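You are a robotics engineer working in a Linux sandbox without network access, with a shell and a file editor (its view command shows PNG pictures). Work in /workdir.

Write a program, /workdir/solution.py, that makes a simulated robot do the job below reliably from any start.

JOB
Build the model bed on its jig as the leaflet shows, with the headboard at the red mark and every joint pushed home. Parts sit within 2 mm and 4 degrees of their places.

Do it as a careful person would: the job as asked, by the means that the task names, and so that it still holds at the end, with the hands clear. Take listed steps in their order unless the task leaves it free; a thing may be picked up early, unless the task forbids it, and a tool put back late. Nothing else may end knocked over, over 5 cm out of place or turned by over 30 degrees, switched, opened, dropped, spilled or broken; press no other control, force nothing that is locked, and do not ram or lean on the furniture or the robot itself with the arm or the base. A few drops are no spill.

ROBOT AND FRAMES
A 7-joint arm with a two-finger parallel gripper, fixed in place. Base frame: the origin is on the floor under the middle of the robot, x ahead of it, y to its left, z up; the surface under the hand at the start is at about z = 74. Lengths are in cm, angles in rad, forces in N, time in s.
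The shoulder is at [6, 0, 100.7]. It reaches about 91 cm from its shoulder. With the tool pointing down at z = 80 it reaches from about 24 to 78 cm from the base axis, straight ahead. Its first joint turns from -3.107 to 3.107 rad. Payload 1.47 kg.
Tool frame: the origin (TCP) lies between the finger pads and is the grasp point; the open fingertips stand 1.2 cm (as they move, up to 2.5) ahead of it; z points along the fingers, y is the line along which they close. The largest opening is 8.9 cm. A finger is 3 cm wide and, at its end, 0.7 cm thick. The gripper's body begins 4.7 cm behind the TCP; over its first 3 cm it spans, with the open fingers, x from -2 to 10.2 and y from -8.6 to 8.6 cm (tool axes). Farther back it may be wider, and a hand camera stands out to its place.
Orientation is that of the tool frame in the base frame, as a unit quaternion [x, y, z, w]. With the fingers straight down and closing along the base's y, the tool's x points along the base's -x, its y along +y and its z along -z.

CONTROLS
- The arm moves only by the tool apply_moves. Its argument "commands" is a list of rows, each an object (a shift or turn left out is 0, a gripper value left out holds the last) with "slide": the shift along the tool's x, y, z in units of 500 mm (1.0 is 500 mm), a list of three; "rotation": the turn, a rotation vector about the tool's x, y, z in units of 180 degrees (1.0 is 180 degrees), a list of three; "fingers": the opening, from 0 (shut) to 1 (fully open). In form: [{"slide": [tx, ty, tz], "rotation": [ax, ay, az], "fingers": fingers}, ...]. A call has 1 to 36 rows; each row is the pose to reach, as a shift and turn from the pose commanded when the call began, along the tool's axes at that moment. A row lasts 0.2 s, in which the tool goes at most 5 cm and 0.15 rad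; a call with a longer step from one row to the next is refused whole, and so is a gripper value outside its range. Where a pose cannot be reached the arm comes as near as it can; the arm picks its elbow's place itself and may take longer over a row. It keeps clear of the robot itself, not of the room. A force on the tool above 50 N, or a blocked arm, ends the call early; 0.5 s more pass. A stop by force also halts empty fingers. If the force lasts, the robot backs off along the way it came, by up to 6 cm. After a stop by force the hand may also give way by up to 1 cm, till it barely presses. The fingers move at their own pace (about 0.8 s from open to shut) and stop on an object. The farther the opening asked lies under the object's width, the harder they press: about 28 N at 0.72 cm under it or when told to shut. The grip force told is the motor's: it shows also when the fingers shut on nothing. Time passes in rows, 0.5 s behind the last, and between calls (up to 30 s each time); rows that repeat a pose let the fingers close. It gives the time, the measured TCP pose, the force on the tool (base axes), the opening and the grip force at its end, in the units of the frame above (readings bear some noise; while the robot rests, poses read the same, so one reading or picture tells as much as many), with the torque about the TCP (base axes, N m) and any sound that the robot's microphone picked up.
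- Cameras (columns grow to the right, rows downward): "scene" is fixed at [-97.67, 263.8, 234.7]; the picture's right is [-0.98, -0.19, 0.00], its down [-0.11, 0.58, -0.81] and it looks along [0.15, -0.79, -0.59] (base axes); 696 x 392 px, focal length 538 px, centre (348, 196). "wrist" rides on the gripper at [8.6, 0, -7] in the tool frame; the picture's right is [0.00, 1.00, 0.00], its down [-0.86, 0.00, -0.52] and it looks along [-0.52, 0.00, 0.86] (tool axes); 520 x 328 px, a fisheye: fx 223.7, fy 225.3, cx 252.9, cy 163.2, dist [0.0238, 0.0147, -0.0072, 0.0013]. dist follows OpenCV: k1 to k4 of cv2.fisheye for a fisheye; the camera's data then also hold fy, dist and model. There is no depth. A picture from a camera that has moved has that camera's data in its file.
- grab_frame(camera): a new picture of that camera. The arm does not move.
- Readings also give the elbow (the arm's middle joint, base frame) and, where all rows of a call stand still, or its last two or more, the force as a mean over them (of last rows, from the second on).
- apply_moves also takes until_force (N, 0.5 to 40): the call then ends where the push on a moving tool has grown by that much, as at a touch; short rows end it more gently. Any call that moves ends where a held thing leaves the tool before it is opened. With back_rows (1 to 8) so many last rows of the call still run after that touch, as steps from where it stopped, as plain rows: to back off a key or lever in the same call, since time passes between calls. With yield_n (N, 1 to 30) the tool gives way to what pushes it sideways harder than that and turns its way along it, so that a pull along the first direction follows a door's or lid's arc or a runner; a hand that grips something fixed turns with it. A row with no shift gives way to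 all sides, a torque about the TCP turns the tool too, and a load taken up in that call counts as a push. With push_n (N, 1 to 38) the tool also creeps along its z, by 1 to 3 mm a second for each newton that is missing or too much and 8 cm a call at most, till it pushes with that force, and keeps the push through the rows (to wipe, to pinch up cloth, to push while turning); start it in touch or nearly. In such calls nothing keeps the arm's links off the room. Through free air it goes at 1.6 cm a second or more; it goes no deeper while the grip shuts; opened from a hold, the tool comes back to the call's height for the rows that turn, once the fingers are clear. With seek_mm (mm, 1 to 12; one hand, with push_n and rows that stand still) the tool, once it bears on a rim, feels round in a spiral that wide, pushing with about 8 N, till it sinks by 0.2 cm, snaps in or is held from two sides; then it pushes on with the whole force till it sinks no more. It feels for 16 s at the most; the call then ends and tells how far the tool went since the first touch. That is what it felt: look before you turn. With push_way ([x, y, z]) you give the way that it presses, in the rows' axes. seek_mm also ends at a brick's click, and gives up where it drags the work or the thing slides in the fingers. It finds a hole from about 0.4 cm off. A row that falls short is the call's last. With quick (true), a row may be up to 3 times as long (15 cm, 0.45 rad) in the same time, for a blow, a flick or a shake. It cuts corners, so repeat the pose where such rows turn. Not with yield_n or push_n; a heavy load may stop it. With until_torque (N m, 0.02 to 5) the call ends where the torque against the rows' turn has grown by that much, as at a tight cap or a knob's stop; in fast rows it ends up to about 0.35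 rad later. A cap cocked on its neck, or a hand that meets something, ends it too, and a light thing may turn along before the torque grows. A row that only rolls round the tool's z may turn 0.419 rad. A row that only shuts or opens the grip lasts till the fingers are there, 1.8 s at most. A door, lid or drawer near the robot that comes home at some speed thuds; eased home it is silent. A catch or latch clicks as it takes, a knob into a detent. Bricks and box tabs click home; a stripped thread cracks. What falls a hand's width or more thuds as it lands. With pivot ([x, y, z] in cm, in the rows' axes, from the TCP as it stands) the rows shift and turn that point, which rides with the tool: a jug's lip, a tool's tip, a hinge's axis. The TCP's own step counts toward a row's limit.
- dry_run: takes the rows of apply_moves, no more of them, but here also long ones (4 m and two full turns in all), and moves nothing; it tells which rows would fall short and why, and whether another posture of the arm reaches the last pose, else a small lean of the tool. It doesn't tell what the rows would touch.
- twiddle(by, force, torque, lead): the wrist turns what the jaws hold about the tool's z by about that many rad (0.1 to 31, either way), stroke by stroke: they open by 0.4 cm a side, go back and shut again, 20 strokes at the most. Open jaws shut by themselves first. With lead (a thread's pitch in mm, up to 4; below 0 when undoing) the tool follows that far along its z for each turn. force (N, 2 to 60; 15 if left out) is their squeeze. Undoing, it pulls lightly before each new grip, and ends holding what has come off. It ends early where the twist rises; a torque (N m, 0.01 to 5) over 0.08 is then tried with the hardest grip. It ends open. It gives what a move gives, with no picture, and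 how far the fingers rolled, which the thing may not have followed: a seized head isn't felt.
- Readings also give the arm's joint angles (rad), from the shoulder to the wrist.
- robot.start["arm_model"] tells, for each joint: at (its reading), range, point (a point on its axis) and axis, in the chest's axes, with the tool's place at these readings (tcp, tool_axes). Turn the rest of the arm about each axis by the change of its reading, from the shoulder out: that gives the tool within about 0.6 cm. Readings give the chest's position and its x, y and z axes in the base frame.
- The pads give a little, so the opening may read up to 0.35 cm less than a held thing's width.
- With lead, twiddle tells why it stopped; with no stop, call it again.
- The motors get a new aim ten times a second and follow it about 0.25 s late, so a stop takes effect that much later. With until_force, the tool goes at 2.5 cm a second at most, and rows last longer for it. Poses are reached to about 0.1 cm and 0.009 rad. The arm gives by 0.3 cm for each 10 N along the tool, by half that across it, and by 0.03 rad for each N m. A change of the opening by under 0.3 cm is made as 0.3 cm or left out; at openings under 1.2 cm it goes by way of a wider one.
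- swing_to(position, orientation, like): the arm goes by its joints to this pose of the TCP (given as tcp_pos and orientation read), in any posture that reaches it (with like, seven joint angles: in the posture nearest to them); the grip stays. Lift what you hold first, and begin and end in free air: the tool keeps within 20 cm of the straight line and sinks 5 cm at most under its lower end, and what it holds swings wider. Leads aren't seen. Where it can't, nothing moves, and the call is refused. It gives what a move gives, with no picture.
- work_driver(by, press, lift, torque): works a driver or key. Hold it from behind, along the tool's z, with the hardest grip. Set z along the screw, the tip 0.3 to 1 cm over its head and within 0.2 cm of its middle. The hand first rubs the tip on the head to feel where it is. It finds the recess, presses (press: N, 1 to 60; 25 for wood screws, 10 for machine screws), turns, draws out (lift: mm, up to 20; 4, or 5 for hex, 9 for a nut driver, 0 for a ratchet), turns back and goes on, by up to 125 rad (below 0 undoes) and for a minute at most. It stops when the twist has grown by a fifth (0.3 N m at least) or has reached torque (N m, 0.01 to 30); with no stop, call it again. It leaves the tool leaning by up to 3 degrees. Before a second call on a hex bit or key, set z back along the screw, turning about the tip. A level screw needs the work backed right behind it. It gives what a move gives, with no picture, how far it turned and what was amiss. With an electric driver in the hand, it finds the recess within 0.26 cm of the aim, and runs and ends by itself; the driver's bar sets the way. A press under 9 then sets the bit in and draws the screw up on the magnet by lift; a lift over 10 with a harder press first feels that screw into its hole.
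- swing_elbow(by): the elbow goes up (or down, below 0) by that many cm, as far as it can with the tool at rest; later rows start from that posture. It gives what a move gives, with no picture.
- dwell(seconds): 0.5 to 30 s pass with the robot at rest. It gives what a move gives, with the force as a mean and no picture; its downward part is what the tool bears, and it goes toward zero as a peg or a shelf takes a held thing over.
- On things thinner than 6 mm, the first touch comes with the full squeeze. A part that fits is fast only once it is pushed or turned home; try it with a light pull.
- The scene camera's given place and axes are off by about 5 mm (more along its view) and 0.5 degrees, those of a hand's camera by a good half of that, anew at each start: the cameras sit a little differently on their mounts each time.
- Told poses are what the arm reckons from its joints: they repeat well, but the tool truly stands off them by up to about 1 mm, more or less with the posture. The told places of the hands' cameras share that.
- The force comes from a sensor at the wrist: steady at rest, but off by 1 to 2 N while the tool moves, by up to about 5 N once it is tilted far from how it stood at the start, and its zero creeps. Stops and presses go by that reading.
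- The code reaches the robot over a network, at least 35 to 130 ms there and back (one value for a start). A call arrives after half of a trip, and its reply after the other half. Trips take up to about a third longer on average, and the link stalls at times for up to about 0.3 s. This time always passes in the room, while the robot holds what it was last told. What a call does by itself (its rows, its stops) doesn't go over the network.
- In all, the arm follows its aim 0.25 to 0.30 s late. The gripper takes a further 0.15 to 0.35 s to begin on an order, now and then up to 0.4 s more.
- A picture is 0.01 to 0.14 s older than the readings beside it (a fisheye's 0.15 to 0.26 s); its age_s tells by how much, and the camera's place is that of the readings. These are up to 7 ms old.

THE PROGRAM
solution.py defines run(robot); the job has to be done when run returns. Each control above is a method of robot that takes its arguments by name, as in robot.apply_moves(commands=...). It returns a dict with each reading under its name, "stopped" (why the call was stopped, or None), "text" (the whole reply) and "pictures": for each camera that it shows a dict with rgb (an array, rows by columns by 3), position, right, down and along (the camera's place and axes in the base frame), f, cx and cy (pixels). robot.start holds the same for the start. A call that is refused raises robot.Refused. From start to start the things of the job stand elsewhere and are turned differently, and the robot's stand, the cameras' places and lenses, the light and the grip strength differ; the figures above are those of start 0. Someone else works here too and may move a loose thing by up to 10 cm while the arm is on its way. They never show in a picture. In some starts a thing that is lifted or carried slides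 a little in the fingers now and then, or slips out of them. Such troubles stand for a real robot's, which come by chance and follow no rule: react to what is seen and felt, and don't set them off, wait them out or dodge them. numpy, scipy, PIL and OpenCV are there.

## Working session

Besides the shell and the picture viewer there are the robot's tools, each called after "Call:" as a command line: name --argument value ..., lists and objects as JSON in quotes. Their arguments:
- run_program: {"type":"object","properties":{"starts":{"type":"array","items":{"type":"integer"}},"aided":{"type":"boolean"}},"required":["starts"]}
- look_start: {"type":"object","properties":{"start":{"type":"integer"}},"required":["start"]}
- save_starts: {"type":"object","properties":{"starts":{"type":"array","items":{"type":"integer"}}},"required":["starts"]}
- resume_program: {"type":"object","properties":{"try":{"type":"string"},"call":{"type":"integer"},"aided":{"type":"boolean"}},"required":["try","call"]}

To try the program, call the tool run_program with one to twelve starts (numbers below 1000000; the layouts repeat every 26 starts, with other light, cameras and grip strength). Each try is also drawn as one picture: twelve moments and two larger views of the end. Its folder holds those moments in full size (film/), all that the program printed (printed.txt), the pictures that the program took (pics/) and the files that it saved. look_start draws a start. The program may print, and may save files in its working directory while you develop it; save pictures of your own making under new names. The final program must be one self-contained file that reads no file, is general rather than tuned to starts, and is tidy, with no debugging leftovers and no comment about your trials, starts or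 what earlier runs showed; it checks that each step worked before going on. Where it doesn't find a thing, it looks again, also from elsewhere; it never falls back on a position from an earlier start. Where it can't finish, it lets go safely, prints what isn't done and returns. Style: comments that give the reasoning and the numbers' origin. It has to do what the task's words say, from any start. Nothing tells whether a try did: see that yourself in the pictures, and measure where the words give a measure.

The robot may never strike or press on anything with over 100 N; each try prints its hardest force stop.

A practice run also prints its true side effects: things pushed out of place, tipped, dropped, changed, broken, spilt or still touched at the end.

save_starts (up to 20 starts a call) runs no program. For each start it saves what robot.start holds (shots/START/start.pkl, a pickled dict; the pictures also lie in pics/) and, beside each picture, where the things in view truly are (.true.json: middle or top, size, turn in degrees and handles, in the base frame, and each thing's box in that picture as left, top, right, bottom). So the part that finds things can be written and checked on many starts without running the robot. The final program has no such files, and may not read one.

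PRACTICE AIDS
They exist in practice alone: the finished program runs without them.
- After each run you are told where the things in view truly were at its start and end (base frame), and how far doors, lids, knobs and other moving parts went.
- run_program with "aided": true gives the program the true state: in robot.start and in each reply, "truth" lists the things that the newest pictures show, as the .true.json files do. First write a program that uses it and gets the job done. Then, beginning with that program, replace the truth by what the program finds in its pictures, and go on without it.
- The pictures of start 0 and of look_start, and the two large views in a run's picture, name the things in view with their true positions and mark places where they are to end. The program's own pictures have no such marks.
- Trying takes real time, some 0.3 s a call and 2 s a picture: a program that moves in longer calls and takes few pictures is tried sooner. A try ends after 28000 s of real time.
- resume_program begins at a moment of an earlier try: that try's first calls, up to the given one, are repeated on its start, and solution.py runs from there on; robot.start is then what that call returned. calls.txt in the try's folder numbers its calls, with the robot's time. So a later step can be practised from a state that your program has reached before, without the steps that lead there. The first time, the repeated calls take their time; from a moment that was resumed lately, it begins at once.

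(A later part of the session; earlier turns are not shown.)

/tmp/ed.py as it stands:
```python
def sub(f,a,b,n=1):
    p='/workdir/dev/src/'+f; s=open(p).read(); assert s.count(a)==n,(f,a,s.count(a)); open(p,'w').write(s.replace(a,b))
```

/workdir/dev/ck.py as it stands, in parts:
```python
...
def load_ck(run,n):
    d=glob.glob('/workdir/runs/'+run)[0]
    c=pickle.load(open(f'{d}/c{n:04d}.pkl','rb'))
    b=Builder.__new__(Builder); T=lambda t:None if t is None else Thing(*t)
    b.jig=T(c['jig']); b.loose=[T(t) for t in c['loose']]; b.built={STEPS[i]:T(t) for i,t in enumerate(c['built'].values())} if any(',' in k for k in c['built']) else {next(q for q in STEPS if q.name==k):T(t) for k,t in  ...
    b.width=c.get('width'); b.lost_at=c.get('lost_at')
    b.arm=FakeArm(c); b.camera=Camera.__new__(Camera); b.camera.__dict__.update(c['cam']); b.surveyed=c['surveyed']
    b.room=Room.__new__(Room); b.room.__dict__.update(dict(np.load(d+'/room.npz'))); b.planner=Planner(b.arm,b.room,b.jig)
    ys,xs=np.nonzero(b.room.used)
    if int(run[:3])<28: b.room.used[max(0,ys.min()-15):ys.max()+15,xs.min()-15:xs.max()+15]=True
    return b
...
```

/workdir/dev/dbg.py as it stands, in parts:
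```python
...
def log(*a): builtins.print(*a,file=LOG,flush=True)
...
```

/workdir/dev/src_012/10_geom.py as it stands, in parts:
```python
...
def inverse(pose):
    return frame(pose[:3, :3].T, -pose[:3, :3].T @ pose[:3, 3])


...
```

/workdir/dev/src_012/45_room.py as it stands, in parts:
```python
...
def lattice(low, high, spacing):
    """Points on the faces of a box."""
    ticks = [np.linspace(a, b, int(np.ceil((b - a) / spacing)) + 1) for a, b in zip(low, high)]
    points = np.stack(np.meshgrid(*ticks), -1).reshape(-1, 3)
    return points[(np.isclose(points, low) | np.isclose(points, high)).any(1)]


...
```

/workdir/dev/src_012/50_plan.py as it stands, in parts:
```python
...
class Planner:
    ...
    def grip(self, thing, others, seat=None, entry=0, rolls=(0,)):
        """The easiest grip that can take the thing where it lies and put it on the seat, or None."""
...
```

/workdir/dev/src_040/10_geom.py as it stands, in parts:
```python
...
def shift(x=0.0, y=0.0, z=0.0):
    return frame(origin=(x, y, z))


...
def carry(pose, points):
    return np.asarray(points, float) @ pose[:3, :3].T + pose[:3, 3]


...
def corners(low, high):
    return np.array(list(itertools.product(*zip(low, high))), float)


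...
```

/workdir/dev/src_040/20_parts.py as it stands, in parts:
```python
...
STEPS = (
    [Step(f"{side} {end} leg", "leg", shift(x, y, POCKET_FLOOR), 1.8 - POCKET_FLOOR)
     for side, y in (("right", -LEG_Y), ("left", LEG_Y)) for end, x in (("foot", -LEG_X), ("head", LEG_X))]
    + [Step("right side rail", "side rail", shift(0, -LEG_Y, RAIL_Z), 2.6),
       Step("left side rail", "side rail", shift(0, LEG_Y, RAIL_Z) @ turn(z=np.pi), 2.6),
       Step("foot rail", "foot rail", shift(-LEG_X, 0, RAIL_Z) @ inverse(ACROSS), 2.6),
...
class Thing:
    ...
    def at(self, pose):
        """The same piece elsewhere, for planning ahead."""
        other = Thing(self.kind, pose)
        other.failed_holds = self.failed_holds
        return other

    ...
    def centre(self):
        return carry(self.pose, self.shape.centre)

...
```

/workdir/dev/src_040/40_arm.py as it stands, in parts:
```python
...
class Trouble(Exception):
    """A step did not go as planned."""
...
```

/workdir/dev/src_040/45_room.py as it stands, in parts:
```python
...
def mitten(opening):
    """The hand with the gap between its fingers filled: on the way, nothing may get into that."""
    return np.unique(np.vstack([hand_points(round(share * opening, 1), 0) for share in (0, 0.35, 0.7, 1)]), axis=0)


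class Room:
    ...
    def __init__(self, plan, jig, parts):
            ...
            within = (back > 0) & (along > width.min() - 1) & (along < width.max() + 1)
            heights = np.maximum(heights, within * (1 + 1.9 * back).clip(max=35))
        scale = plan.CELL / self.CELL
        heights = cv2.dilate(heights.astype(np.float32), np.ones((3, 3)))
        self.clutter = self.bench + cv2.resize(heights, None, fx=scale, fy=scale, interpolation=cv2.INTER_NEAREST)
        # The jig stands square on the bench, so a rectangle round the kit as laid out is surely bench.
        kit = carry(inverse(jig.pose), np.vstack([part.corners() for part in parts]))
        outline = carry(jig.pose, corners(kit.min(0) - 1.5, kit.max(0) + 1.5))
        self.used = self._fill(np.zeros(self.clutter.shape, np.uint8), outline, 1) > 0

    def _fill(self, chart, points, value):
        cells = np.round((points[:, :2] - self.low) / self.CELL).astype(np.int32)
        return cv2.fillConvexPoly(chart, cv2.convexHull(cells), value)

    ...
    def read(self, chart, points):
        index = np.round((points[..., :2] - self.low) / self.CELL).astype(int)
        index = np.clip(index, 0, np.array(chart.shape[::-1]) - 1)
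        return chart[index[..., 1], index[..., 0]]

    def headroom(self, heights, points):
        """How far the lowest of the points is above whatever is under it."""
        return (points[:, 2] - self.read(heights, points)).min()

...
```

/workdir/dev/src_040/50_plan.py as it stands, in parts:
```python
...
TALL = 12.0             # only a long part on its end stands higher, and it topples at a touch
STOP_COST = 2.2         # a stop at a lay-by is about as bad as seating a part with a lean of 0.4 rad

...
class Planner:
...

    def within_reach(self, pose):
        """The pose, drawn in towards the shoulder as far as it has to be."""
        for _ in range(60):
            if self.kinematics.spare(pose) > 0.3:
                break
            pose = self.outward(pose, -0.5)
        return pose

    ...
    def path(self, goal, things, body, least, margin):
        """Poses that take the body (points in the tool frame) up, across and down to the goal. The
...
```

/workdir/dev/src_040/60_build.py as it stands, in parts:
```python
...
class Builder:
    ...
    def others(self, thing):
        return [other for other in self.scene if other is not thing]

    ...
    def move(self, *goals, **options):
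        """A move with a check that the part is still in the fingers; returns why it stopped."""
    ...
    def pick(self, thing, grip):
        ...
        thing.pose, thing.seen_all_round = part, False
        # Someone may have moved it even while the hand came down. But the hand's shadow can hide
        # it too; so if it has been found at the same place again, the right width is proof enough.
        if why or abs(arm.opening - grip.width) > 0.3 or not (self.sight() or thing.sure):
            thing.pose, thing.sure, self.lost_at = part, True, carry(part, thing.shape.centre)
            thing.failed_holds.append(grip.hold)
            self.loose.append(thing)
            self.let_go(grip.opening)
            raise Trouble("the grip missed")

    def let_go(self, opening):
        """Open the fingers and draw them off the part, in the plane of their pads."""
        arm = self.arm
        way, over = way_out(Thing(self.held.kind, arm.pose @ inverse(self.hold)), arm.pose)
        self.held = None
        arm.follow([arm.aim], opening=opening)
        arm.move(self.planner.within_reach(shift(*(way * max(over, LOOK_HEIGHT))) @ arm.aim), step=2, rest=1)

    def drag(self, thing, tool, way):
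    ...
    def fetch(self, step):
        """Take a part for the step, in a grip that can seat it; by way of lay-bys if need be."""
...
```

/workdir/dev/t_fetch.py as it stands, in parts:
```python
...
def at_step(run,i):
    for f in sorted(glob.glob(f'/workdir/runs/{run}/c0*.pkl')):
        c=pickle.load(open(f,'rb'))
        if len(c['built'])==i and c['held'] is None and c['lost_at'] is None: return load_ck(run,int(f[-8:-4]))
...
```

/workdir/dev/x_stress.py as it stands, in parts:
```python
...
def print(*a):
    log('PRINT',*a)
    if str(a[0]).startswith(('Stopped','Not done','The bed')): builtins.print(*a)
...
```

```bash
cd /workdir; cat > /tmp/e.py <<'E'
exec(open('/tmp/ed.py').read())
sub('45_room.py','''        self.used = self._fill(np.zeros(self.clutter.shape, np.uint8), outline, 1) > 0
''','''        self.used = self._fill(np.zeros(self.clutter.shape, np.uint8), outline, 1) > 0
        self.front = outline[:, 0].min()    # the bench's front edge may be as near as this
''')
sub('50_plan.py','''    def within_reach(self, pose):
''','''    def draw_in(self, thing, tool, width, others):
        """For a part that is held near the bench's front edge, the level shift that takes it
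        farthest in from there, between the other things. None if it gains under 2 cm."""
        wanted = self.room.front + TUMBLE - thing.corners()[:, 0].min()
        if wanted < 2:
            return None
        heights = cv2.dilate(self.room.heights(others), np.ones((11, 11)))
        outside = lattice(thing.shape.low, thing.shape.high, 0.5)
        body = np.vstack([carry(tool, mitten(round(width, 1))), carry(thing.pose, outside)]) + (0, 0, SKIM)
        ways = []
        for angle in sorted(np.arange(-4, 5) * 0.3, key=abs):
            for by in np.arange(0.5, min(wanted / np.cos(angle), 12), 0.5):
                way = by * np.array([np.cos(angle), np.sin(angle), 0])
                if self.room.headroom(heights, body + way) < SKIM / 2:
                    break
                ways.append(way)
        return max((way for way in ways if way[0] >= 2), key=lambda way: way[0] - abs(way[1]) / 10, default=None)

    def within_reach(self, pose):
''')
sub('50_plan.py','''STOP_COST = 2.2 ''','''TUMBLE = 10.0           # a leg that falls from carrying height can tumble nearly twice its length
SKIM = 0.6              # a lift that just frees a part from the bench, with the arm's sag allowed for
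STOP_COST = 2.2 ''')
E
python3 /tmp/e.py; cat > /tmp/d.py <<'E'
exec(open('/workdir/dev/t_fetch.py').read().split("if __name__")[0])
seen=set()
for d in sorted(glob.glob('/workdir/runs/04[01]_*')):
    r=os.path.basename(d); s=int(r.split('start')[1])
    if s%26 in seen or s==141: continue
    seen.add(s%26); out=[]
    for i in range(16):
        b=at_step(r,i)
        if b is None: continue
        b.room.front=b.room.low[0]+.1*np.nonzero(b.room.used)[1].min()
        b.searches=0
        def pick(t,g):
            t2=t.at(t.pose); w=b.planner.draw_in(t2,g.part@g.hold,g.width,b.others(t)); e=t.corners()[:,0].min()-b.room.front
            if e<8: out.append(f'{t.kind} {e:.0f}>{e+(0 if w is None else w[0]):.0f}')
            raise KeyError
        b.pick=pick; b.drag=lambda *a:{}[0]
        try: b.fetch(STEPS[i])
        except KeyError: pass
    print(r,f'front {b.room.front-b.jig.centre[0]:.1f}',' | '.join(out),flush=True)
E
python3 /tmp/d.py
```

```text
040_start104 front -25.4 leg 2>9 | leg 7>10 | leg 7>10 | leg 7>10 | side rail 2>2 | side rail 8>10 | beam 7>10 | post 1>9
040_start116 front -25.8 leg 2>4 | leg 2>5 | leg 3>10 | leg 7>10 | side rail 2>2 | post 8>10
040_start117 front -25.7 leg 2>5 | leg 3>10 | leg 3>3 | side rail 2>4
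040_start118 front -26.7 leg 2>10 | leg 2>2 | leg 4>10 | side rail 3>3 | side rail 8>10 | post 8>10 | post 4>10
040_start119 front -24.6 leg 7>10 | leg 2>6 | leg 3>10 | side rail 5>5 | post 7>10
040_start120 front -24.3 leg 7>10 | leg 1>10 | leg 2>9 | side rail 3>6 | slat 8>10 | post 8>8 | post 3>10
040_start121 front -25.2 leg 5>9 | leg 1>9 | leg 7>10 | side rail 2>5 | post 2>6 | post 3>10
040_start122 front -26.7 leg 1>9 | leg 2>10 | leg 4>10 | side rail 3>8
040_start123 front -24.9 leg 2>10 | leg 4>10 | leg 1>6 | side rail 2>2 | side rail 6>9 | post 4>6
040_start134 front -24.8 leg 6>10 | leg 2>7 | leg 7>10 | side rail 4>6 | post 4>10 | post 7>7
040_start139 front -25.7 leg 3>9 | leg 8>10 | leg 6>10 | leg 2>9 | side rail 2>5 | post 2>10
041_start131 front -26.0 leg 2>9 | leg 3>10 | leg 5>10 | leg 2>6 | side rail 5>7 | post 8>10
041_start132 front -27.0 leg 2>6 | leg 5>5 | leg 4>10 | side rail 2>10
041_start133 front -26.9 leg 3>6 | leg 2>10 | side rail 3>3 | side rail 8>10 | post 6>10
041_start135 front -26.5 leg 1>10 | leg 2>10 | side rail 3>8 | post 6>10 | post 3>5
041_start136 front -25.9 leg 2>2 | leg 3>10 | side rail 2>10 | slat 6>6
041_start137 front -25.4 leg 4>10 | leg 2>4 | leg 4>10 | leg 2>10 | side rail 2>5
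041_start138 front -25.4 leg 2>5 | leg 3>10 | side rail 1>10 | beam 2>10 | slat 3>10 | post 4>10
041_start140 front -26.6 leg 4>7 | leg 7>10 | leg 2>4 | leg 1>4 | side rail 5>8 | beam 7>10
```

```bash
cd /workdir; cat > /tmp/e.py <<'E'
exec(open('/tmp/ed.py').read())
sub('60_build.py','''            raise Trouble("the grip missed")

''','''            raise Trouble("the grip missed")
        # Nothing is lifted high at the bench's edge, where a slip would send it to the floor.
        way = self.planner.draw_in(thing.at(arm.pose @ inverse(self.hold)), arm.pose, grip.width, self.scene)
        if way is not None:
            lifted = shift(z=SKIM) @ arm.aim
            why = self.move(lifted, shift(*way) @ lifted, step=0.5, rest=1, until_force=8)  #D
            log("  draw in", way, why and why[:60])  #D
            #F self.move(lifted, shift(*way) @ lifted, step=0.5, rest=1, until_force=8)

''')
E
python3 /tmp/e.py; cat dev/final.sh dev/mk.sh; grep -n "#F" dev/src/*.py; grep -v "edge \[" runs/041_start135/log.txt | grep -n -A48 "^right side rail" | cut -c1-190 | head -75
```

```text
#!/bin/bash
cd /workdir; cat dev/src/*.py | grep -v '#D$' > solution.py; python3 -m py_compile solution.py; rm -rf __pycache__
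#!/bin/bash
cd /workdir; cat dev/src/*.py "$@" > solution.py; python3 -m py_compile solution.py; rm -rf __pycache__
dev/src/60_build.py:432:            #F self.move(lifted, shift(*way) @ lifted, step=0.5, rest=1, until_force=8)
86:right side rail 208.7
87-   <checkpoint step call 114>
88-  see side rail True ev 190/220 47/51
89-   [v22 call 116]
90- pick side rail cost 2.6 tilt 0.15 roll 0.00 moved [ 0.009  0.024 -0.004] None w 1.2 28.5 [-0.035  0.016  0.008]
91-  free [-0.009  0.012 -0.003] gain 2.2 True
92-   [v23 call 120]
93-  hand [-0.01  -0.017  0.002  0.    -0.002  0.001] work [ 0.007 -0.005  0.013] ev 73/91 23/35
94-  free [0.006 0.043 0.004] gain 6.3 True
95-   [v24 call 123]
96-  hand [-0.026  0.013  0.001  0.003 -0.    -0.   ] work [-0.082  0.02   0.004] ev 64/90 14/34
97-  align 1 [-0.027 -0.026 -0.068 -0.     0.005  0.001]
98-   <checkpoint hover call 124>
99-  lower stopped in row 14: [ 0.012 -0.004  0.322 -0.    -0.001  0.003] [-0.4  0.1  0.9]
100-  EASE wiggle [ 0.013 -0.068  0.302 -0.003  0.005 -0.   ] [-3.7 -0.4  7.1] 236.6 None
101-  lower stopped in row 4:  [ 0.013 -0.048  0.302 -0.     0.005  0.   ] [-0.3  0.1  0.6]
102-  EASE feel_round [-0.403  0.248  0.115 -0.034 -0.002  0.009] [1.5 0.  0.1] 247.3 stopped in row 3: it sank and bears again, or is held from two sides; the commanded pose is now the meas
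103-  lower stopped in row 5:  [-0.408  0.159  0.052 -0.038 -0.001  0.006] [ 1.1 -0.4  0.9]
104-   [v25 call 132]
105-  measure side rail 1 [ 0.009 -0.369 -0.035] 0.015 ev 289/329 46/51
106-   [v26 call 134]
107-   [v27 call 136]
108-   [v28 call 138]
109-   [v29 call 140]
110-   [v30 call 142]
111-  measure side rail 5 [ 0.025 -0.398  0.033] 0.015 ev 1126/1426 227/318
112-  UNSEATED right side rail
113- TROUBLE the part has to be put in again
114:right side rail 268.8
115-   <checkpoint step call 142>
116-   [v31 call 144]
117-   [v32 call 146]
118-   [v33 call 148]
119-   [v34 call 150]
120-   [v35 call 152]
121-  measure leg 5 [ 0.006 -0.014  0.006] 0.008 ev 242/333 143/180
122-  measure leg 5 [0.011 0.004 0.019] 0.008 ev 245/330 129/163
123- find again [77.328  7.506 79.222] []
124:right side rail 283.3
125-   <checkpoint step call 152>
126-  see side rail True ev 169/200 36/42
127-   [v36 call 154]
128- pick side rail cost 3.4 tilt 0.15 roll 0.02 moved [ 0.025  0.031 -0.001] None w 1.2 28.3 [-0.038 -0.034  0.   ]
129-  free [-0.014  0.023 -0.002] gain 0.0 True
130-   [v37 call 158]
131-  hand [-0.035  0.002  0.007  0.001 -0.001 -0.002] work [-0.05  -0.018  0.022] ev 68/78 16/19
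132-  free [ 0.005 -0.012  0.002] gain 0.6 True
133-   [v38 call 160]
134-  hand [-0.002  0.009 -0.005  0.001  0.001  0.001] work [-0.076  0.014  0.021] ev 64/78 17/19
135-  align 1 [ 0.002  0.035  0.009 -0.005 -0.003  0.001]
136-   <checkpoint hover call 161>
137-  lower stopped in row 16: [-0.082 -0.083  0.017 -0.009 -0.002 -0.002] [-0.7  0.   0.7]
138-   [v39 call 165]
139-  measure side rail 1 [ 0.009 -0.06  -0.065] 0.011 ev 175/204 32/41
140-left side rail 306.8
141-   <checkpoint step call 165>
142-  see side rail True ev 193/227 40/43
143-   [v40 call 167]
144- pick side rail cost 0.5 tilt 0.00 roll 0.00 moved [-0.009 -0.03   0.001] None w 1.2 27.9 [-0.015  0.003 -0.055]
145-  free [-0.012  0.002 -0.006] gain 1.8 True
146-   [v41 call 171]
147-  hand [ 0.006  0.011 -0.005  0.003 -0.002  0.002] work [-0.008 -0.02   0.029] ev 78/97 16/19
148-  free [-0.    -0.008 -0.002] gain 0.1 True
149-   [v42 call 173]
150-  hand [-0.     0.009 -0.006  0.    -0.001 -0.001] work [-0.023  0.015  0.045] ev 74/97 17/19
151-  align 2 [ 0.038 -0.015 -0.044  0.001  0.     0.005]
152-   <checkpoint hover call 176>
153-  lower stopped in row 15: [ 0.057  0.035 -0.044  0.001 -0.003  0.006] [-0.5  0.   0.1]
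154-   [v43 call 180]
155-  measure side rail 1 [ 0.001 -0.006 -0.019] 0.006 ev 196/227 38/42
156-foot rail 329.4
157-   <checkpoint step call 180>
158-  see foot rail True ev 123/151 8/10
159-   [v44 call 182]
160- pick foot rail cost 0.2 tilt 0.00 roll -0.00 moved [-0.082 -0.021 -0.004] None w 1.2 27.8 [ 0.009 -0.02  -0.038]
```

```bash
cd /workdir; cat > /tmp/e.py <<'E'
exec(open('/tmp/ed.py').read())
sub('60_build.py','''            why = self.move(lifted, shift(*way) @ lifted, step=0.5, rest=1, until_force=8)  #D
            log("  draw in", way, why and why[:60])  #D
            #F self.move(lifted, shift(*way) @ lifted, step=0.5, rest=1, until_force=8)
''','''            self.move(lifted, shift(*way) @ lifted, step=0.5, rest=1, until_force=8)
            log("  draw in", way, arm.reply["stopped"])  #D
''')
E
python3 /tmp/e.py; sed -i 's/^    ys,xs=np.nonzero(b.room.used)$/    ys,xs=np.nonzero(b.room.used); b.room.front=b.room.low[0]+.1*xs.min()/' dev/ck.py; dev/mk.sh dev/dbg.py; cp -r dev/src dev/src_042; sync
```

```text
(no output)
```

Call:
run_program --starts '[141,142,144,145,146,147,149,156,157,158,159,160]'

```text
start 141: the program ran to its end; ended at 946 s after 512 calls; force stops 0; side effects: none; picture: runs/042_start141/film.png
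truly, at the start (base frame, cm): model leg middle [38.8, 30.8, 76.8], turned -164.0 degrees; model leg middle [35.6, 37.0, 76.8], turned 64.0 degrees; model leg middle [36.9, -11.3, 76.8], turned 27.0 degrees; model leg middle [44.5, -14.8, 76.8], turned 11.0 degrees; long side rail middle [32.3, 13.1, 75.3], turned 96.0 degrees; long side rail middle [36.7, 12.3, 75.3], turned -90.0 degrees; foot rail middle [56.5, -7.1, 75.3], turned 1.0 degrees; notched head rail middle [55.4, 32.3, 75.3], turned 178.0 degrees; centre beam middle [54.2, -10.4, 74.7], turned 0.0 degrees; model slat middle [30.6, -13.8, 74.5], turned -89.0 degrees; model slat middle [58.6, -16.3, 74.5], turned 9.0 degrees; model slat middle [52.2, -23.6, 74.5], turned 8.0 degrees; model slat middle [57.8, -36.9, 74.5], turned 21.0 degrees; model slat middle [52.9, 56.5, 74.5], turned 2.0 degrees; forked post middle [34.5, 47.1, 75.0], turned 6.0 degrees; forked post middle [38.3, -24.6, 75.0], turned 10.0 degrees
truly, at the end (base frame, cm): model leg middle [62.3, 24.1, 77.8], turned -180.0 degrees; model leg middle [62.3, 1.0, 77.8], turned 0.0 degrees; model leg middle [45.3, 24.0, 77.8], turned 90.0 degrees; model leg middle [45.3, 1.0, 77.8], turned 0.0 degrees; long side rail middle [62.3, 12.6, 79.3], turned 90.0 degrees; long side rail middle [45.3, 12.5, 79.3], turned -90.0 degrees; foot rail middle [53.9, 1.0, 79.3], turned 0.0 degrees; notched head rail middle [53.8, 24.0, 79.3], turned -180.0 degrees; centre beam middle [53.9, 12.6, 79.3], turned 90.0 degrees; model slat middle [53.8, 20.1, 80.5], turned 0.0 degrees; model slat middle [53.9, 4.9, 80.5], turned 0.0 degrees; model slat middle [53.9, 8.7, 80.5], turned 0.0 degrees; model slat middle [53.9, 12.5, 80.5], turned 0.0 degrees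; model slat middle [53.8, 16.3, 80.5], turned 0.0 degrees; forked post middle [48.4, 24.0, 83.8], turned 90.0 degrees; forked post middle [59.4, 24.1, 83.8], turned -90.0 degrees
slat 4: a part slipped out of the fingers
slat 4: a part slipped out of the fingers
right post: a part slipped out of the fingers
left post: a part slipped out of the fingers
The bed is built.

start 142: the program ran to its end; ended at 874 s after 465 calls; force stops 0; side effects: none; picture: runs/042_start142/film.png
truly, at the start (base frame, cm): model leg middle [42.8, 36.6, 76.8], turned -140.0 degrees; model leg middle [41.9, 49.2, 76.8], turned 131.0 degrees; model leg middle [46.7, -13.2, 76.8], turned -117.0 degrees; model leg middle [41.8, -20.5, 76.8], turned -32.0 degrees; long side rail middle [42.5, 16.5, 75.3], turned 96.0 degrees; long side rail middle [47.6, 16.0, 75.3], turned -91.0 degrees; foot rail middle [57.4, -6.2, 75.3], turned 5.0 degrees; notched head rail middle [65.5, 30.8, 75.3], turned 177.0 degrees; centre beam middle [64.2, -10.4, 74.7], turned 0.0 degrees; model slat middle [64.9, -15.6, 74.5], turned 1.0 degrees; model slat middle [62.1, -20.3, 74.5], turned 0.0 degrees; model slat middle [73.0, -23.8, 74.5], turned -179.0 degrees; model slat middle [67.1, -31.9, 74.5], turned 34.0 degrees; model slat middle [73.1, 53.8, 74.5], turned 1.0 degrees; forked post middle [48.2, 51.1, 75.0], turned -4.0 degrees; forked post middle [47.9, -26.4, 75.0], turned 11.0 degrees
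truly, at the end (base frame, cm): model leg middle [72.3, 24.0, 77.8], turned -180.0 degrees; model leg middle [55.3, 24.0, 77.8], turned 90.0 degrees; model leg middle [55.3, 1.0, 77.8], turned -90.0 degrees; model leg middle [72.3, 1.0, 77.8], turned 0.0 degrees; long side rail middle [72.3, 12.5, 79.3], turned 90.0 degrees; long side rail middle [55.3, 12.5, 79.3], turned -90.0 degrees; foot rail middle [63.8, 1.0, 79.3], turned 0.0 degrees; notched head rail middle [63.7, 24.0, 79.3], turned -180.0 degrees; centre beam middle [63.8, 12.5, 79.3], turned 90.0 degrees; model slat middle [63.8, 4.9, 80.5], turned 0.0 degrees; model slat middle [63.8, 8.7, 80.5], turned 0.0 degrees; model slat middle [63.7, 16.3, 80.5], turned -180.0 degrees; model slat middle [63.7, 12.5, 80.5], turned 0.0 degrees; model slat middle [63.8, 20.1, 80.5], turned 0.0 degrees; forked post middle [58.3, 24.0, 83.8], turned 90.0 degrees; forked post middle [69.3, 24.0, 83.8], turned -90.0 degrees
right side rail: it does not sit right
right side rail: the part has to be put in again
slat 5: the part has slid in the fingers
right post: the part has slid in the fingers
The bed is built.

start 144: the program ran to its end; ended at 818 s after 454 calls; force stops 0; side effects: none; picture: runs/042_start144/film.png
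truly, at the start (base frame, cm): model leg middle [42.3, 37.7, 76.8], turned 60.0 degrees; model leg middle [36.3, 33.3, 76.8], turned 118.0 degrees; model leg middle [38.2, -14.1, 76.8], turned 84.0 degrees; model leg middle [35.8, -8.4, 76.8], turned -154.0 degrees; long side rail middle [36.9, 13.2, 75.3], turned 93.0 degrees; long side rail middle [41.4, 4.6, 75.3], turned -94.0 degrees; foot rail middle [55.7, -7.0, 75.3], turned -1.0 degrees; notched head rail middle [59.6, 30.6, 75.3], turned 176.0 degrees; centre beam middle [59.2, -10.4, 74.7], turned 0.0 degrees; model slat middle [58.3, -15.8, 74.5], turned -1.0 degrees; model slat middle [61.1, -19.1, 74.5], turned 0.0 degrees; model slat middle [56.7, -23.7, 74.5], turned 8.0 degrees; model slat middle [60.1, -30.1, 74.5], turned 178.0 degrees; model slat middle [57.4, 56.4, 74.5], turned -5.0 degrees; forked post middle [41.9, 50.2, 75.0], turned 12.0 degrees; forked post middle [38.9, -26.0, 75.0], turned -21.0 degrees
truly, at the end (base frame, cm): model leg middle [67.3, 1.1, 77.8], turned 0.0 degrees; model leg middle [67.3, 24.1, 77.8], turned 90.0 degrees; model leg middle [50.3, 1.1, 77.8], turned 90.0 degrees; model leg middle [50.3, 24.1, 77.8], turned -90.0 degrees; long side rail middle [67.4, 12.6, 79.3], turned 90.0 degrees; long side rail middle [50.3, 12.6, 79.3], turned -90.0 degrees; foot rail middle [58.8, 1.1, 79.3], turned 0.0 degrees; notched head rail middle [58.9, 24.1, 79.3], turned -180.0 degrees; centre beam middle [58.8, 12.5, 79.3], turned 90.0 degrees; model slat middle [58.8, 12.5, 80.5], turned 0.0 degrees; model slat middle [58.9, 16.4, 80.5], turned 0.0 degrees; model slat middle [58.8, 8.7, 80.5], turned 0.0 degrees; model slat middle [58.8, 5.0, 80.5], turned -180.0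 degrees; model slat middle [58.9, 20.2, 80.5], turned 0.0 degrees; forked post middle [64.4, 24.1, 83.8], turned -90.0 degrees; forked post middle [53.4, 24.1, 83.8], turned -90.0 degrees
left foot leg: a part slipped out of the fingers
right post: the part has slid in the fingers
left post: the grip missed
The bed is built.

start 145: the program ran to its end; ended at 794 s after 426 calls; force stops 0; side effects: none; picture: runs/042_start145/film.png
truly, at the start (base frame, cm): model leg middle [45.7, 32.3, 76.8], turned 45.0 degrees; model leg middle [38.7, 33.4, 76.8], turned -128.0 degrees; model leg middle [32.9, -26.3, 76.8], turned -21.0 degrees; model leg middle [34.5, -14.7, 76.8], turned -82.0 degrees; long side rail middle [34.7, 4.4, 75.3], turned 90.0 degrees; long side rail middle [38.3, 5.8, 75.3], turned -91.0 degrees; foot rail middle [54.6, -11.1, 75.3], turned 0.0 degrees; notched head rail middle [52.4, 27.2, 75.3], turned 178.0 degrees; centre beam middle [54.2, -15.4, 74.7], turned 0.0 degrees; model slat middle [61.0, -21.5, 74.5], turned 0.0 degrees; model slat middle [56.1, -25.9, 74.5], turned 0.0 degrees; model slat middle [60.3, -30.0, 74.5], turned 4.0 degrees; model slat middle [58.5, -35.3, 74.5], turned 9.0 degrees; model slat middle [54.6, 50.9, 74.5], turned -2.0 degrees; forked post middle [38.7, 47.3, 75.0], turned -8.0 degrees; forked post middle [40.1, -29.1, 75.0], turned 16.0 degrees
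truly, at the end (base frame, cm): model leg middle [62.3, 19.0, 77.8], turned 90.0 degrees; model leg middle [62.3, -4.0, 77.8], turned -180.0 degrees; model leg middle [45.3, -4.0, 77.8], turned 0.0 degrees; model leg middle [45.3, 19.0, 77.8], turned -90.0 degrees; long side rail middle [62.4, 7.6, 79.3], turned 90.0 degrees; long side rail middle [45.4, 7.6, 79.3], turned -90.0 degrees; foot rail middle [53.9, -3.9, 79.3], turned 0.0 degrees; notched head rail middle [53.9, 19.1, 79.3], turned 180.0 degrees; centre beam middle [53.9, 7.5, 79.3], turned 90.0 degrees; model slat middle [53.9, 0.0, 80.5], turned 0.0 degrees; model slat middle [53.9, 3.8, 80.5], turned 0.0 degrees; model slat middle [53.9, 7.6, 80.5], turned 0.0 degrees; model slat middle [53.8, 11.4, 80.5], turned 0.0 degrees; model slat middle [53.9, 15.2, 80.5], turned 0.0 degrees; forked post middle [48.4, 19.1, 83.8], turned -90.0 degrees; forked post middle [59.4, 19.1, 83.8], turned 90.0 degrees
The bed is built.

start 146: the program ran to its end; ended at 729 s after 426 calls; force stops 0; side effects: none; picture: runs/042_start146/film.png
truly, at the start (base frame, cm): model leg middle [48.7, 36.2, 76.8], turned 133.0 degrees; model leg middle [43.1, 43.9, 76.8], turned -160.0 degrees; model leg middle [44.2, -12.3, 76.8], turned -142.0 degrees; model leg middle [67.8, -24.3, 76.8], turned 172.0 degrees; long side rail middle [43.7, 16.0, 75.3], turned 86.0 degrees; long side rail middle [50.2, 10.1, 75.3], turned -89.0 degrees; foot rail middle [68.5, -5.3, 75.3], turned 3.0 degrees; notched head rail middle [62.1, 30.5, 75.3], turned -176.0 degrees; centre beam middle [69.5, -10.3, 74.7], turned 5.0 degrees; model slat middle [62.3, -14.9, 74.5], turned -4.0 degrees; model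 slat middle [60.9, -19.0, 74.5], turned 1.0 degrees; model slat middle [56.0, -32.0, 74.5], turned 1.0 degrees; model slat middle [75.5, -29.9, 74.5], turned -2.0 degrees; model slat middle [60.8, 57.1, 74.5], turned -1.0 degrees; forked post middle [48.5, 50.4, 75.0], turned 0.0 degrees; forked post middle [44.8, -22.1, 75.0], turned -5.0 degrees
truly, at the end (base frame, cm): model leg middle [72.3, 1.0, 77.8], turned 90.0 degrees; model leg middle [55.3, 1.1, 77.8], turned -180.0 degrees; model leg middle [55.3, 24.0, 77.8], turned -90.0 degrees; model leg middle [72.3, 24.0, 77.8], turned -180.0 degrees; long side rail middle [72.4, 12.6, 79.3], turned 90.0 degrees; long side rail middle [55.4, 12.5, 79.3], turned -90.0 degrees; foot rail middle [63.9, 1.0, 79.3], turned 0.0 degrees; notched head rail middle [63.9, 24.0, 79.3], turned -180.0 degrees; centre beam middle [63.9, 12.5, 79.3], turned 90.0 degrees; model slat middle [63.8, 5.0, 80.5], turned 0.0 degrees; model slat middle [63.8, 8.8, 80.5], turned 0.0 degrees; model slat middle [63.9, 12.6, 80.5], turned 0.0 degrees; model slat middle [63.9, 16.3, 80.5], turned 0.0 degrees; model slat middle [63.8, 20.1, 80.5], turned 0.0 degrees; forked post middle [58.4, 24.1, 83.8], turned -90.0 degrees; forked post middle [69.4, 24.1, 83.8], turned 90.0 degrees
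slat 3: a part slipped out of the fingers
cap: the grip missed
The bed is built.

start 147: the program ran to its end; ended at 686 s after 396 calls; force stops 0; side effects: none; picture: runs/042_start147/film.png
truly, at the start (base frame, cm): model leg middle [41.2, 36.5, 76.8], turned -57.0 degrees; model leg middle [36.9, 44.5, 76.8], turned -97.0 degrees; model leg middle [46.6, -2.2, 76.8], turned 6.0 degrees; model leg middle [42.3, -9.1, 76.8], turned -156.0 degrees; long side rail middle [37.1, 9.9, 75.3], turned 85.0 degrees; long side rail middle [43.9, 18.4, 75.3], turned -85.0 degrees; foot rail middle [47.2, -24.9, 75.3], turned 88.0 degrees; notched head rail middle [58.1, 37.3, 75.3], turned -180.0 degrees; centre beam middle [64.9, -3.3, 74.7], turned 0.0 degrees; model slat middle [60.8, -10.3, 74.5], turned -7.0 degrees; model slat middle [60.7, -15.3, 74.5], turned -2.0 degrees; model slat middle [60.9, -19.0, 74.5], turned -1.0 degrees; model slat middle [70.3, -23.2, 74.5], turned 3.0 degrees; model slat middle [56.4, 60.2, 74.5], turned 3.0 degrees; forked post middle [39.1, 56.3, 75.0], turned 25.0 degrees; forked post middle [39.2, -19.5, 75.0], turned -16.0 degrees
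truly, at the end (base frame, cm): model leg middle [67.3, 29.0, 77.8], turned -90.0 degrees; model leg middle [50.3, 6.1, 77.8], turned 180.0 degrees; model leg middle [67.3, 6.0, 77.8], turned 0.0 degrees; model leg middle [50.3, 29.1, 77.8], turned -180.0 degrees; long side rail middle [67.3, 17.6, 79.3], turned 90.0 degrees; long side rail middle [50.3, 17.6, 79.3], turned -90.0 degrees; foot rail middle [58.8, 6.1, 79.3], turned 0.0 degrees; notched head rail middle [58.9, 29.1, 79.3], turned 180.0 degrees; centre beam middle [58.8, 17.5, 79.3], turned 90.0 degrees; model slat middle [58.9, 10.0, 80.5], turned 0.0 degrees; model slat middle [58.8, 13.8, 80.5], turned 0.0 degrees; model slat middle [58.8, 17.6, 80.5], turned 0.0 degrees; model slat middle [58.9, 21.4, 80.5], turned 0.0 degrees; model slat middle [58.8, 25.2, 80.5], turned 0.0 degrees; forked post middle [64.4, 29.1, 83.8], turned -90.0 degrees; forked post middle [53.4, 29.1, 83.8], turned -90.0 degrees
cap: the grip missed
The bed is built.

start 149: the program ran to its end; ended at 709 s after 393 calls; force stops 0; side effects: none; picture: runs/042_start149/film.png
truly, at the start (base frame, cm): model leg middle [34.8, 38.0, 76.8], turned 141.0 degrees; model leg middle [59.4, 29.5, 76.8], turned 8.0 degrees; model leg middle [32.6, -26.8, 76.8], turned -127.0 degrees; model leg middle [32.9, -16.5, 76.8], turned -127.0 degrees; long side rail middle [32.2, 13.5, 75.3], turned 89.0 degrees; long side rail middle [36.9, 3.6, 75.3], turned -85.0 degrees; foot rail middle [57.3, -5.8, 75.3], turned 2.0 degrees; notched head rail middle [51.5, 33.7, 75.3], turned 0.0 degrees; centre beam middle [53.7, -10.6, 74.7], turned 1.0 degrees; model slat middle [55.9, -15.5, 74.5], turned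 6.0 degrees; model slat middle [56.2, -21.0, 74.5], turned -1.0 degrees; model slat middle [54.3, -24.4, 74.5], turned 1.0 degrees; model slat middle [68.7, -28.9, 74.5], turned 180.0 degrees; model slat middle [53.4, 55.8, 74.5], turned -170.0 degrees; forked post middle [34.9, 49.0, 75.0], turned 8.0 degrees; forked post middle [39.8, -24.4, 75.0], turned -14.0 degrees
truly, at the end (base frame, cm): model leg middle [62.3, 24.1, 77.8], turned 90.0 degrees; model leg middle [45.3, 24.1, 77.8], turned -90.0 degrees; model leg middle [45.3, 1.1, 77.8], turned -90.0 degrees; model leg middle [62.3, 1.1, 77.8], turned -90.0 degrees; long side rail middle [62.4, 12.6, 79.3], turned 90.0 degrees; long side rail middle [45.4, 12.6, 79.3], turned -90.0 degrees; foot rail middle [53.9, 1.1, 79.3], turned 0.0 degrees; notched head rail middle [53.9, 24.1, 79.3], turned -180.0 degrees; centre beam middle [53.9, 12.6, 79.3], turned 90.0 degrees; model slat middle [53.9, 5.0, 80.5], turned 0.0 degrees; model slat middle [53.8, 12.6, 80.5], turned 0.0 degrees; model slat middle [53.9, 16.4, 80.5], turned 0.0 degrees; model slat middle [53.9, 8.8, 80.5], turned 180.0 degrees; model slat middle [53.9, 20.2, 80.5], turned 180.0 degrees; forked post middle [48.4, 24.1, 83.8], turned -90.0 degrees; forked post middle [59.4, 24.1, 83.8], turned 90.0 degrees
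The bed is built.

start 156: the program ran to its end; ended at 897 s after 512 calls; force stops 0; side effects: none; picture: runs/042_start156/film.png
truly, at the start (base frame, cm): model leg middle [47.2, 35.2, 76.8], turned -20.0 degrees; model leg middle [47.3, 44.5, 76.8], turned -52.0 degrees; model leg middle [41.8, -12.8, 76.8], turned 90.0 degrees; model leg middle [47.2, -8.5, 76.8], turned 21.0 degrees; long side rail middle [42.2, 16.6, 75.3], turned 86.0 degrees; long side rail middle [47.2, 17.1, 75.3], turned -91.0 degrees; foot rail middle [67.6, 0.5, 75.3], turned -174.0 degrees; notched head rail middle [63.5, 36.5, 75.3], turned 177.0 degrees; centre beam middle [57.3, -3.9, 74.7], turned -1.0 degrees; model slat middle [69.8, -7.7, 74.5], turned 4.0 degrees; model slat middle [65.6, -13.5, 74.5], turned -9.0 degrees; model slat middle [66.0, -18.5, 74.5], turned 1.0 degrees; model slat middle [68.6, -22.7, 74.5], turned -6.0 degrees; model slat middle [64.3, 59.9, 74.5], turned 1.0 degrees; forked post middle [41.8, 55.9, 75.0], turned -7.0 degrees; forked post middle [52.8, -19.9, 75.0], turned -1.0 degrees
truly, at the end (base frame, cm): model leg middle [55.3, 6.0, 77.8], turned -90.0 degrees; model leg middle [72.3, 29.0, 77.8], turned -90.0 degrees; model leg middle [72.3, 6.0, 77.8], turned 90.0 degrees; model leg middle [55.3, 29.0, 77.8], turned 0.0 degrees; long side rail middle [72.4, 17.5, 79.3], turned 90.0 degrees; long side rail middle [55.4, 17.5, 79.3], turned -90.0 degrees; foot rail middle [63.9, 6.0, 79.3], turned 0.0 degrees; notched head rail middle [63.9, 29.0, 79.3], turned -180.0 degrees; centre beam middle [63.9, 17.5, 79.3], turned 90.0 degrees; model slat middle [63.9, 13.7, 80.5], turned 0.0 degrees; model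 slat middle [63.9, 9.9, 80.5], turned 0.0 degrees; model slat middle [63.9, 21.3, 80.5], turned 0.0 degrees; model slat middle [63.9, 17.5, 80.5], turned 0.0 degrees; model slat middle [63.9, 25.1, 80.5], turned 0.0 degrees; forked post middle [58.4, 29.0, 83.8], turned -90.0 degrees; forked post middle [69.4, 29.0, 83.8], turned 90.0 degrees
centre beam: a part slipped out of the fingers
slat 5: a part slipped out of the fingers
The bed is built.

start 157: the program ran to its end; ended at 761 s after 417 calls; force stops 0; side effects: none; picture: runs/042_start157/film.png
truly, at the start (base frame, cm): model leg middle [40.3, 42.3, 76.8], turned 160.0 degrees; model leg middle [36.4, 56.6, 76.8], turned -178.0 degrees; model leg middle [37.5, -3.2, 76.8], turned 68.0 degrees; model leg middle [36.3, -15.1, 76.8], turned 165.0 degrees; long side rail middle [38.5, 17.5, 75.3], turned 92.0 degrees; long side rail middle [43.8, 19.6, 75.3], turned -86.0 degrees; foot rail middle [56.1, -0.8, 75.3], turned -6.0 degrees; notched head rail middle [70.1, 36.6, 75.3], turned -4.0 degrees; centre beam middle [57.5, -5.2, 74.7], turned -1.0 degrees; model slat middle [62.8, -10.0, 74.5], turned 3.0 degrees; model slat middle [59.3, -15.1, 74.5], turned -4.0 degrees; model slat middle [56.4, -22.6, 74.5], turned -1.0 degrees; model slat middle [57.9, -27.6, 74.5], turned -180.0 degrees; model slat middle [66.0, 60.5, 74.5], turned 4.0 degrees; forked post middle [42.8, 52.6, 75.0], turned -8.0 degrees; forked post middle [44.0, -17.2, 75.0], turned -10.0 degrees
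truly, at the end (base frame, cm): model leg middle [50.3, 6.0, 77.8], turned 90.0 degrees; model leg middle [50.3, 29.1, 77.8], turned 90.0 degrees; model leg middle [67.3, 29.0, 77.8], turned 90.0 degrees; model leg middle [67.3, 6.0, 77.8], turned 180.0 degrees; long side rail middle [67.3, 17.5, 79.3], turned 90.0 degrees; long side rail middle [50.3, 17.6, 79.3], turned -90.0 degrees; foot rail middle [58.8, 6.0, 79.3], turned 0.0 degrees; notched head rail middle [58.9, 29.0, 79.3], turned 180.0 degrees; centre beam middle [58.8, 17.5, 79.3], turned 90.0 degrees; model slat middle [58.8, 13.7, 80.5], turned 0.0 degrees; model slat middle [58.8, 9.9, 80.5], turned 0.0 degrees; model slat middle [58.8, 17.5, 80.5], turned 0.0 degrees; model slat middle [58.8, 21.3, 80.5], turned 180.0 degrees; model slat middle [58.8, 25.1, 80.5], turned 0.0 degrees; forked post middle [53.4, 29.1, 83.8], turned -90.0 degrees; forked post middle [64.4, 29.1, 83.8], turned -90.0 degrees
The bed is built.

start 158: the program ran to its end; ended at 664 s after 387 calls; force stops 0; side effects: none; picture: runs/042_start158/film.png
truly, at the start (base frame, cm): model leg middle [44.2, 35.5, 76.8], turned -72.0 degrees; model leg middle [40.6, 42.5, 76.8], turned -61.0 degrees; model leg middle [42.6, -19.9, 76.8], turned -158.0 degrees; model leg middle [47.2, -8.7, 76.8], turned 154.0 degrees; long side rail middle [41.2, 9.7, 75.3], turned -97.0 degrees; long side rail middle [48.8, 21.8, 75.3], turned 91.0 degrees; foot rail middle [62.8, -6.6, 75.3], turned -3.0 degrees; notched head rail middle [65.3, 31.4, 75.3], turned -179.0 degrees; centre beam middle [65.3, -10.6, 74.7], turned 3.0 degrees; model slat middle [67.0, -14.5, 74.5], turned -1.0 degrees; model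 slat middle [73.4, -20.2, 74.5], turned -5.0 degrees; model slat middle [66.3, -25.3, 74.5], turned -1.0 degrees; model slat middle [67.5, -29.9, 74.5], turned 6.0 degrees; model slat middle [70.1, 55.9, 74.5], turned 2.0 degrees; forked post middle [48.6, 46.6, 75.0], turned 14.0 degrees; forked post middle [50.3, -20.0, 75.0], turned -18.0 degrees
truly, at the end (base frame, cm): model leg middle [55.3, 1.1, 77.8], turned -90.0 degrees; model leg middle [72.3, 24.1, 77.8], turned -90.0 degrees; model leg middle [55.3, 24.1, 77.8], turned -90.0 degrees; model leg middle [72.3, 1.1, 77.8], turned 180.0 degrees; long side rail middle [55.3, 12.6, 79.3], turned -90.0 degrees; long side rail middle [72.3, 12.5, 79.3], turned 90.0 degrees; foot rail middle [63.8, 1.0, 79.3], turned 0.0 degrees; notched head rail middle [63.8, 24.1, 79.3], turned 180.0 degrees; centre beam middle [63.8, 12.5, 79.3], turned 90.0 degrees; model slat middle [63.9, 4.9, 80.5], turned 0.0 degrees; model slat middle [63.8, 16.4, 80.5], turned 0.0 degrees; model slat middle [63.8, 8.7, 80.5], turned 0.0 degrees; model slat middle [63.8, 12.6, 80.5], turned 0.0 degrees; model slat middle [63.8, 20.1, 80.5], turned 0.0 degrees; forked post middle [69.3, 24.1, 83.8], turned -90.0 degrees; forked post middle [58.3, 24.1, 83.8], turned -90.0 degrees
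The bed is built.

start 159: the program ran to its end; ended at 743 s after 405 calls; force stops 0; side effects: none; picture: runs/042_start159/film.png
truly, at the start (base frame, cm): model leg middle [40.5, 48.9, 76.8], turned 18.0 degrees; model leg middle [41.9, 57.9, 76.8], turned -22.0 degrees; model leg middle [48.8, -0.2, 76.8], turned 123.0 degrees; model leg middle [46.8, -6.0, 76.8], turned -171.0 degrees; long side rail middle [41.7, 24.3, 75.3], turned 93.0 degrees; long side rail middle [46.2, 18.2, 75.3], turned -87.0 degrees; foot rail middle [64.3, -0.3, 75.3], turned -3.0 degrees; notched head rail middle [60.9, 36.1, 75.3], turned 177.0 degrees; centre beam middle [63.7, -6.5, 74.7], turned -1.0 degrees; model slat middle [67.2, -9.9, 74.5], turned 0.0 degrees; model slat middle [72.8, -15.5, 74.5], turned -3.0 degrees; model slat middle [70.5, -20.1, 74.5], turned -1.0 degrees; model slat middle [77.2, -25.0, 74.5], turned 9.0 degrees; model slat middle [64.5, 60.9, 74.5], turned -179.0 degrees; forked post middle [48.0, 57.4, 75.0], turned -10.0 degrees; forked post middle [44.7, -18.9, 75.0], turned -10.0 degrees
truly, at the end (base frame, cm): model leg middle [55.3, 29.0, 77.8], turned 0.0 degrees; model leg middle [72.3, 6.0, 77.8], turned -90.0 degrees; model leg middle [55.3, 6.0, 77.8], turned 90.0 degrees; model leg middle [72.3, 29.0, 77.8], turned -180.0 degrees; long side rail middle [72.4, 17.5, 79.3], turned 90.0 degrees; long side rail middle [55.3, 17.5, 79.3], turned -90.0 degrees; foot rail middle [63.8, 6.0, 79.3], turned 0.0 degrees; notched head rail middle [63.9, 29.0, 79.3], turned -180.0 degrees; centre beam middle [63.9, 17.5, 79.3], turned 90.0 degrees; model slat middle [63.9, 9.9, 80.5], turned 0.0 degrees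; model slat middle [63.8, 13.7, 80.5], turned 0.0 degrees; model slat middle [63.9, 17.5, 80.5], turned 0.0 degrees; model slat middle [63.8, 21.3, 80.5], turned 0.0 degrees; model slat middle [63.8, 25.1, 80.5], turned -180.0 degrees; forked post middle [58.4, 29.0, 83.8], turned -90.0 degrees; forked post middle [69.4, 29.0, 83.8], turned -90.0 degrees
The bed is built.

start 160: the program ran to its end; ended at 950 s after 524 calls; force stops 0; side effects: none; picture: runs/042_start160/film.png
truly, at the start (base frame, cm): model leg middle [37.3, 47.9, 76.8], turned 174.0 degrees; model leg middle [37.3, 41.9, 76.8], turned 162.0 degrees; model leg middle [32.6, 0.5, 76.8], turned -154.0 degrees; model leg middle [46.7, -14.5, 76.8], turned -161.0 degrees; long side rail middle [35.7, 22.4, 75.3], turned 83.0 degrees; long side rail middle [41.2, 23.5, 75.3], turned 87.0 degrees; foot rail middle [52.1, 2.9, 75.3], turned 0.0 degrees; notched head rail middle [55.9, 41.0, 75.3], turned 171.0 degrees; centre beam middle [51.0, -0.6, 74.7], turned 2.0 degrees; model slat middle [52.7, -5.5, 74.5], turned -2.0 degrees; model slat middle [63.6, -13.9, 74.5], turned -13.0 degrees; model slat middle [57.9, -22.4, 74.5], turned -1.0 degrees; model slat middle [54.6, -19.1, 74.5], turned 0.0 degrees; model slat middle [57.4, 66.4, 74.5], turned -6.0 degrees; forked post middle [37.8, 60.8, 75.0], turned -6.0 degrees; forked post middle [34.8, -11.5, 75.0], turned 7.0 degrees
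truly, at the end (base frame, cm): model leg middle [45.3, 11.0, 77.8], turned 90.0 degrees; model leg middle [62.3, 11.0, 77.8], turned -180.0 degrees; model leg middle [62.3, 34.0, 77.8], turned 180.0 degrees; model leg middle [45.3, 34.0, 77.8], turned 180.0 degrees; long side rail middle [62.4, 22.5, 79.3], turned 90.0 degrees; long side rail middle [45.3, 22.5, 79.3], turned -90.0 degrees; foot rail middle [53.8, 11.0, 79.3], turned 0.0 degrees; notched head rail middle [53.9, 34.1, 79.3], turned 180.0 degrees; centre beam middle [53.9, 22.6, 79.3], turned 90.0 degrees; model slat middle [53.9, 18.7, 80.5], turned 0.0 degrees; model slat middle [53.9, 15.0, 80.5], turned 0.0 degrees; model slat middle [53.9, 22.6, 80.5], turned 0.0 degrees; model slat middle [53.9, 26.3, 80.5], turned 0.0 degrees; model slat middle [53.9, 30.2, 80.5], turned 0.0 degrees; forked post middle [48.4, 34.1, 83.8], turned -90.0 degrees; forked post middle [59.4, 34.1, 83.8], turned 90.0 degrees
left head leg: the grip missed
slat 5: the part has slid in the fingers
slat 5: a part slipped out of the fingers
slat 5: a part slipped out of the fingers
plank 1: a part slipped out of the fingers
plank 2: a part slipped out of the fingers
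plank 3: a part slipped out of the fingers
The bed is built.
```

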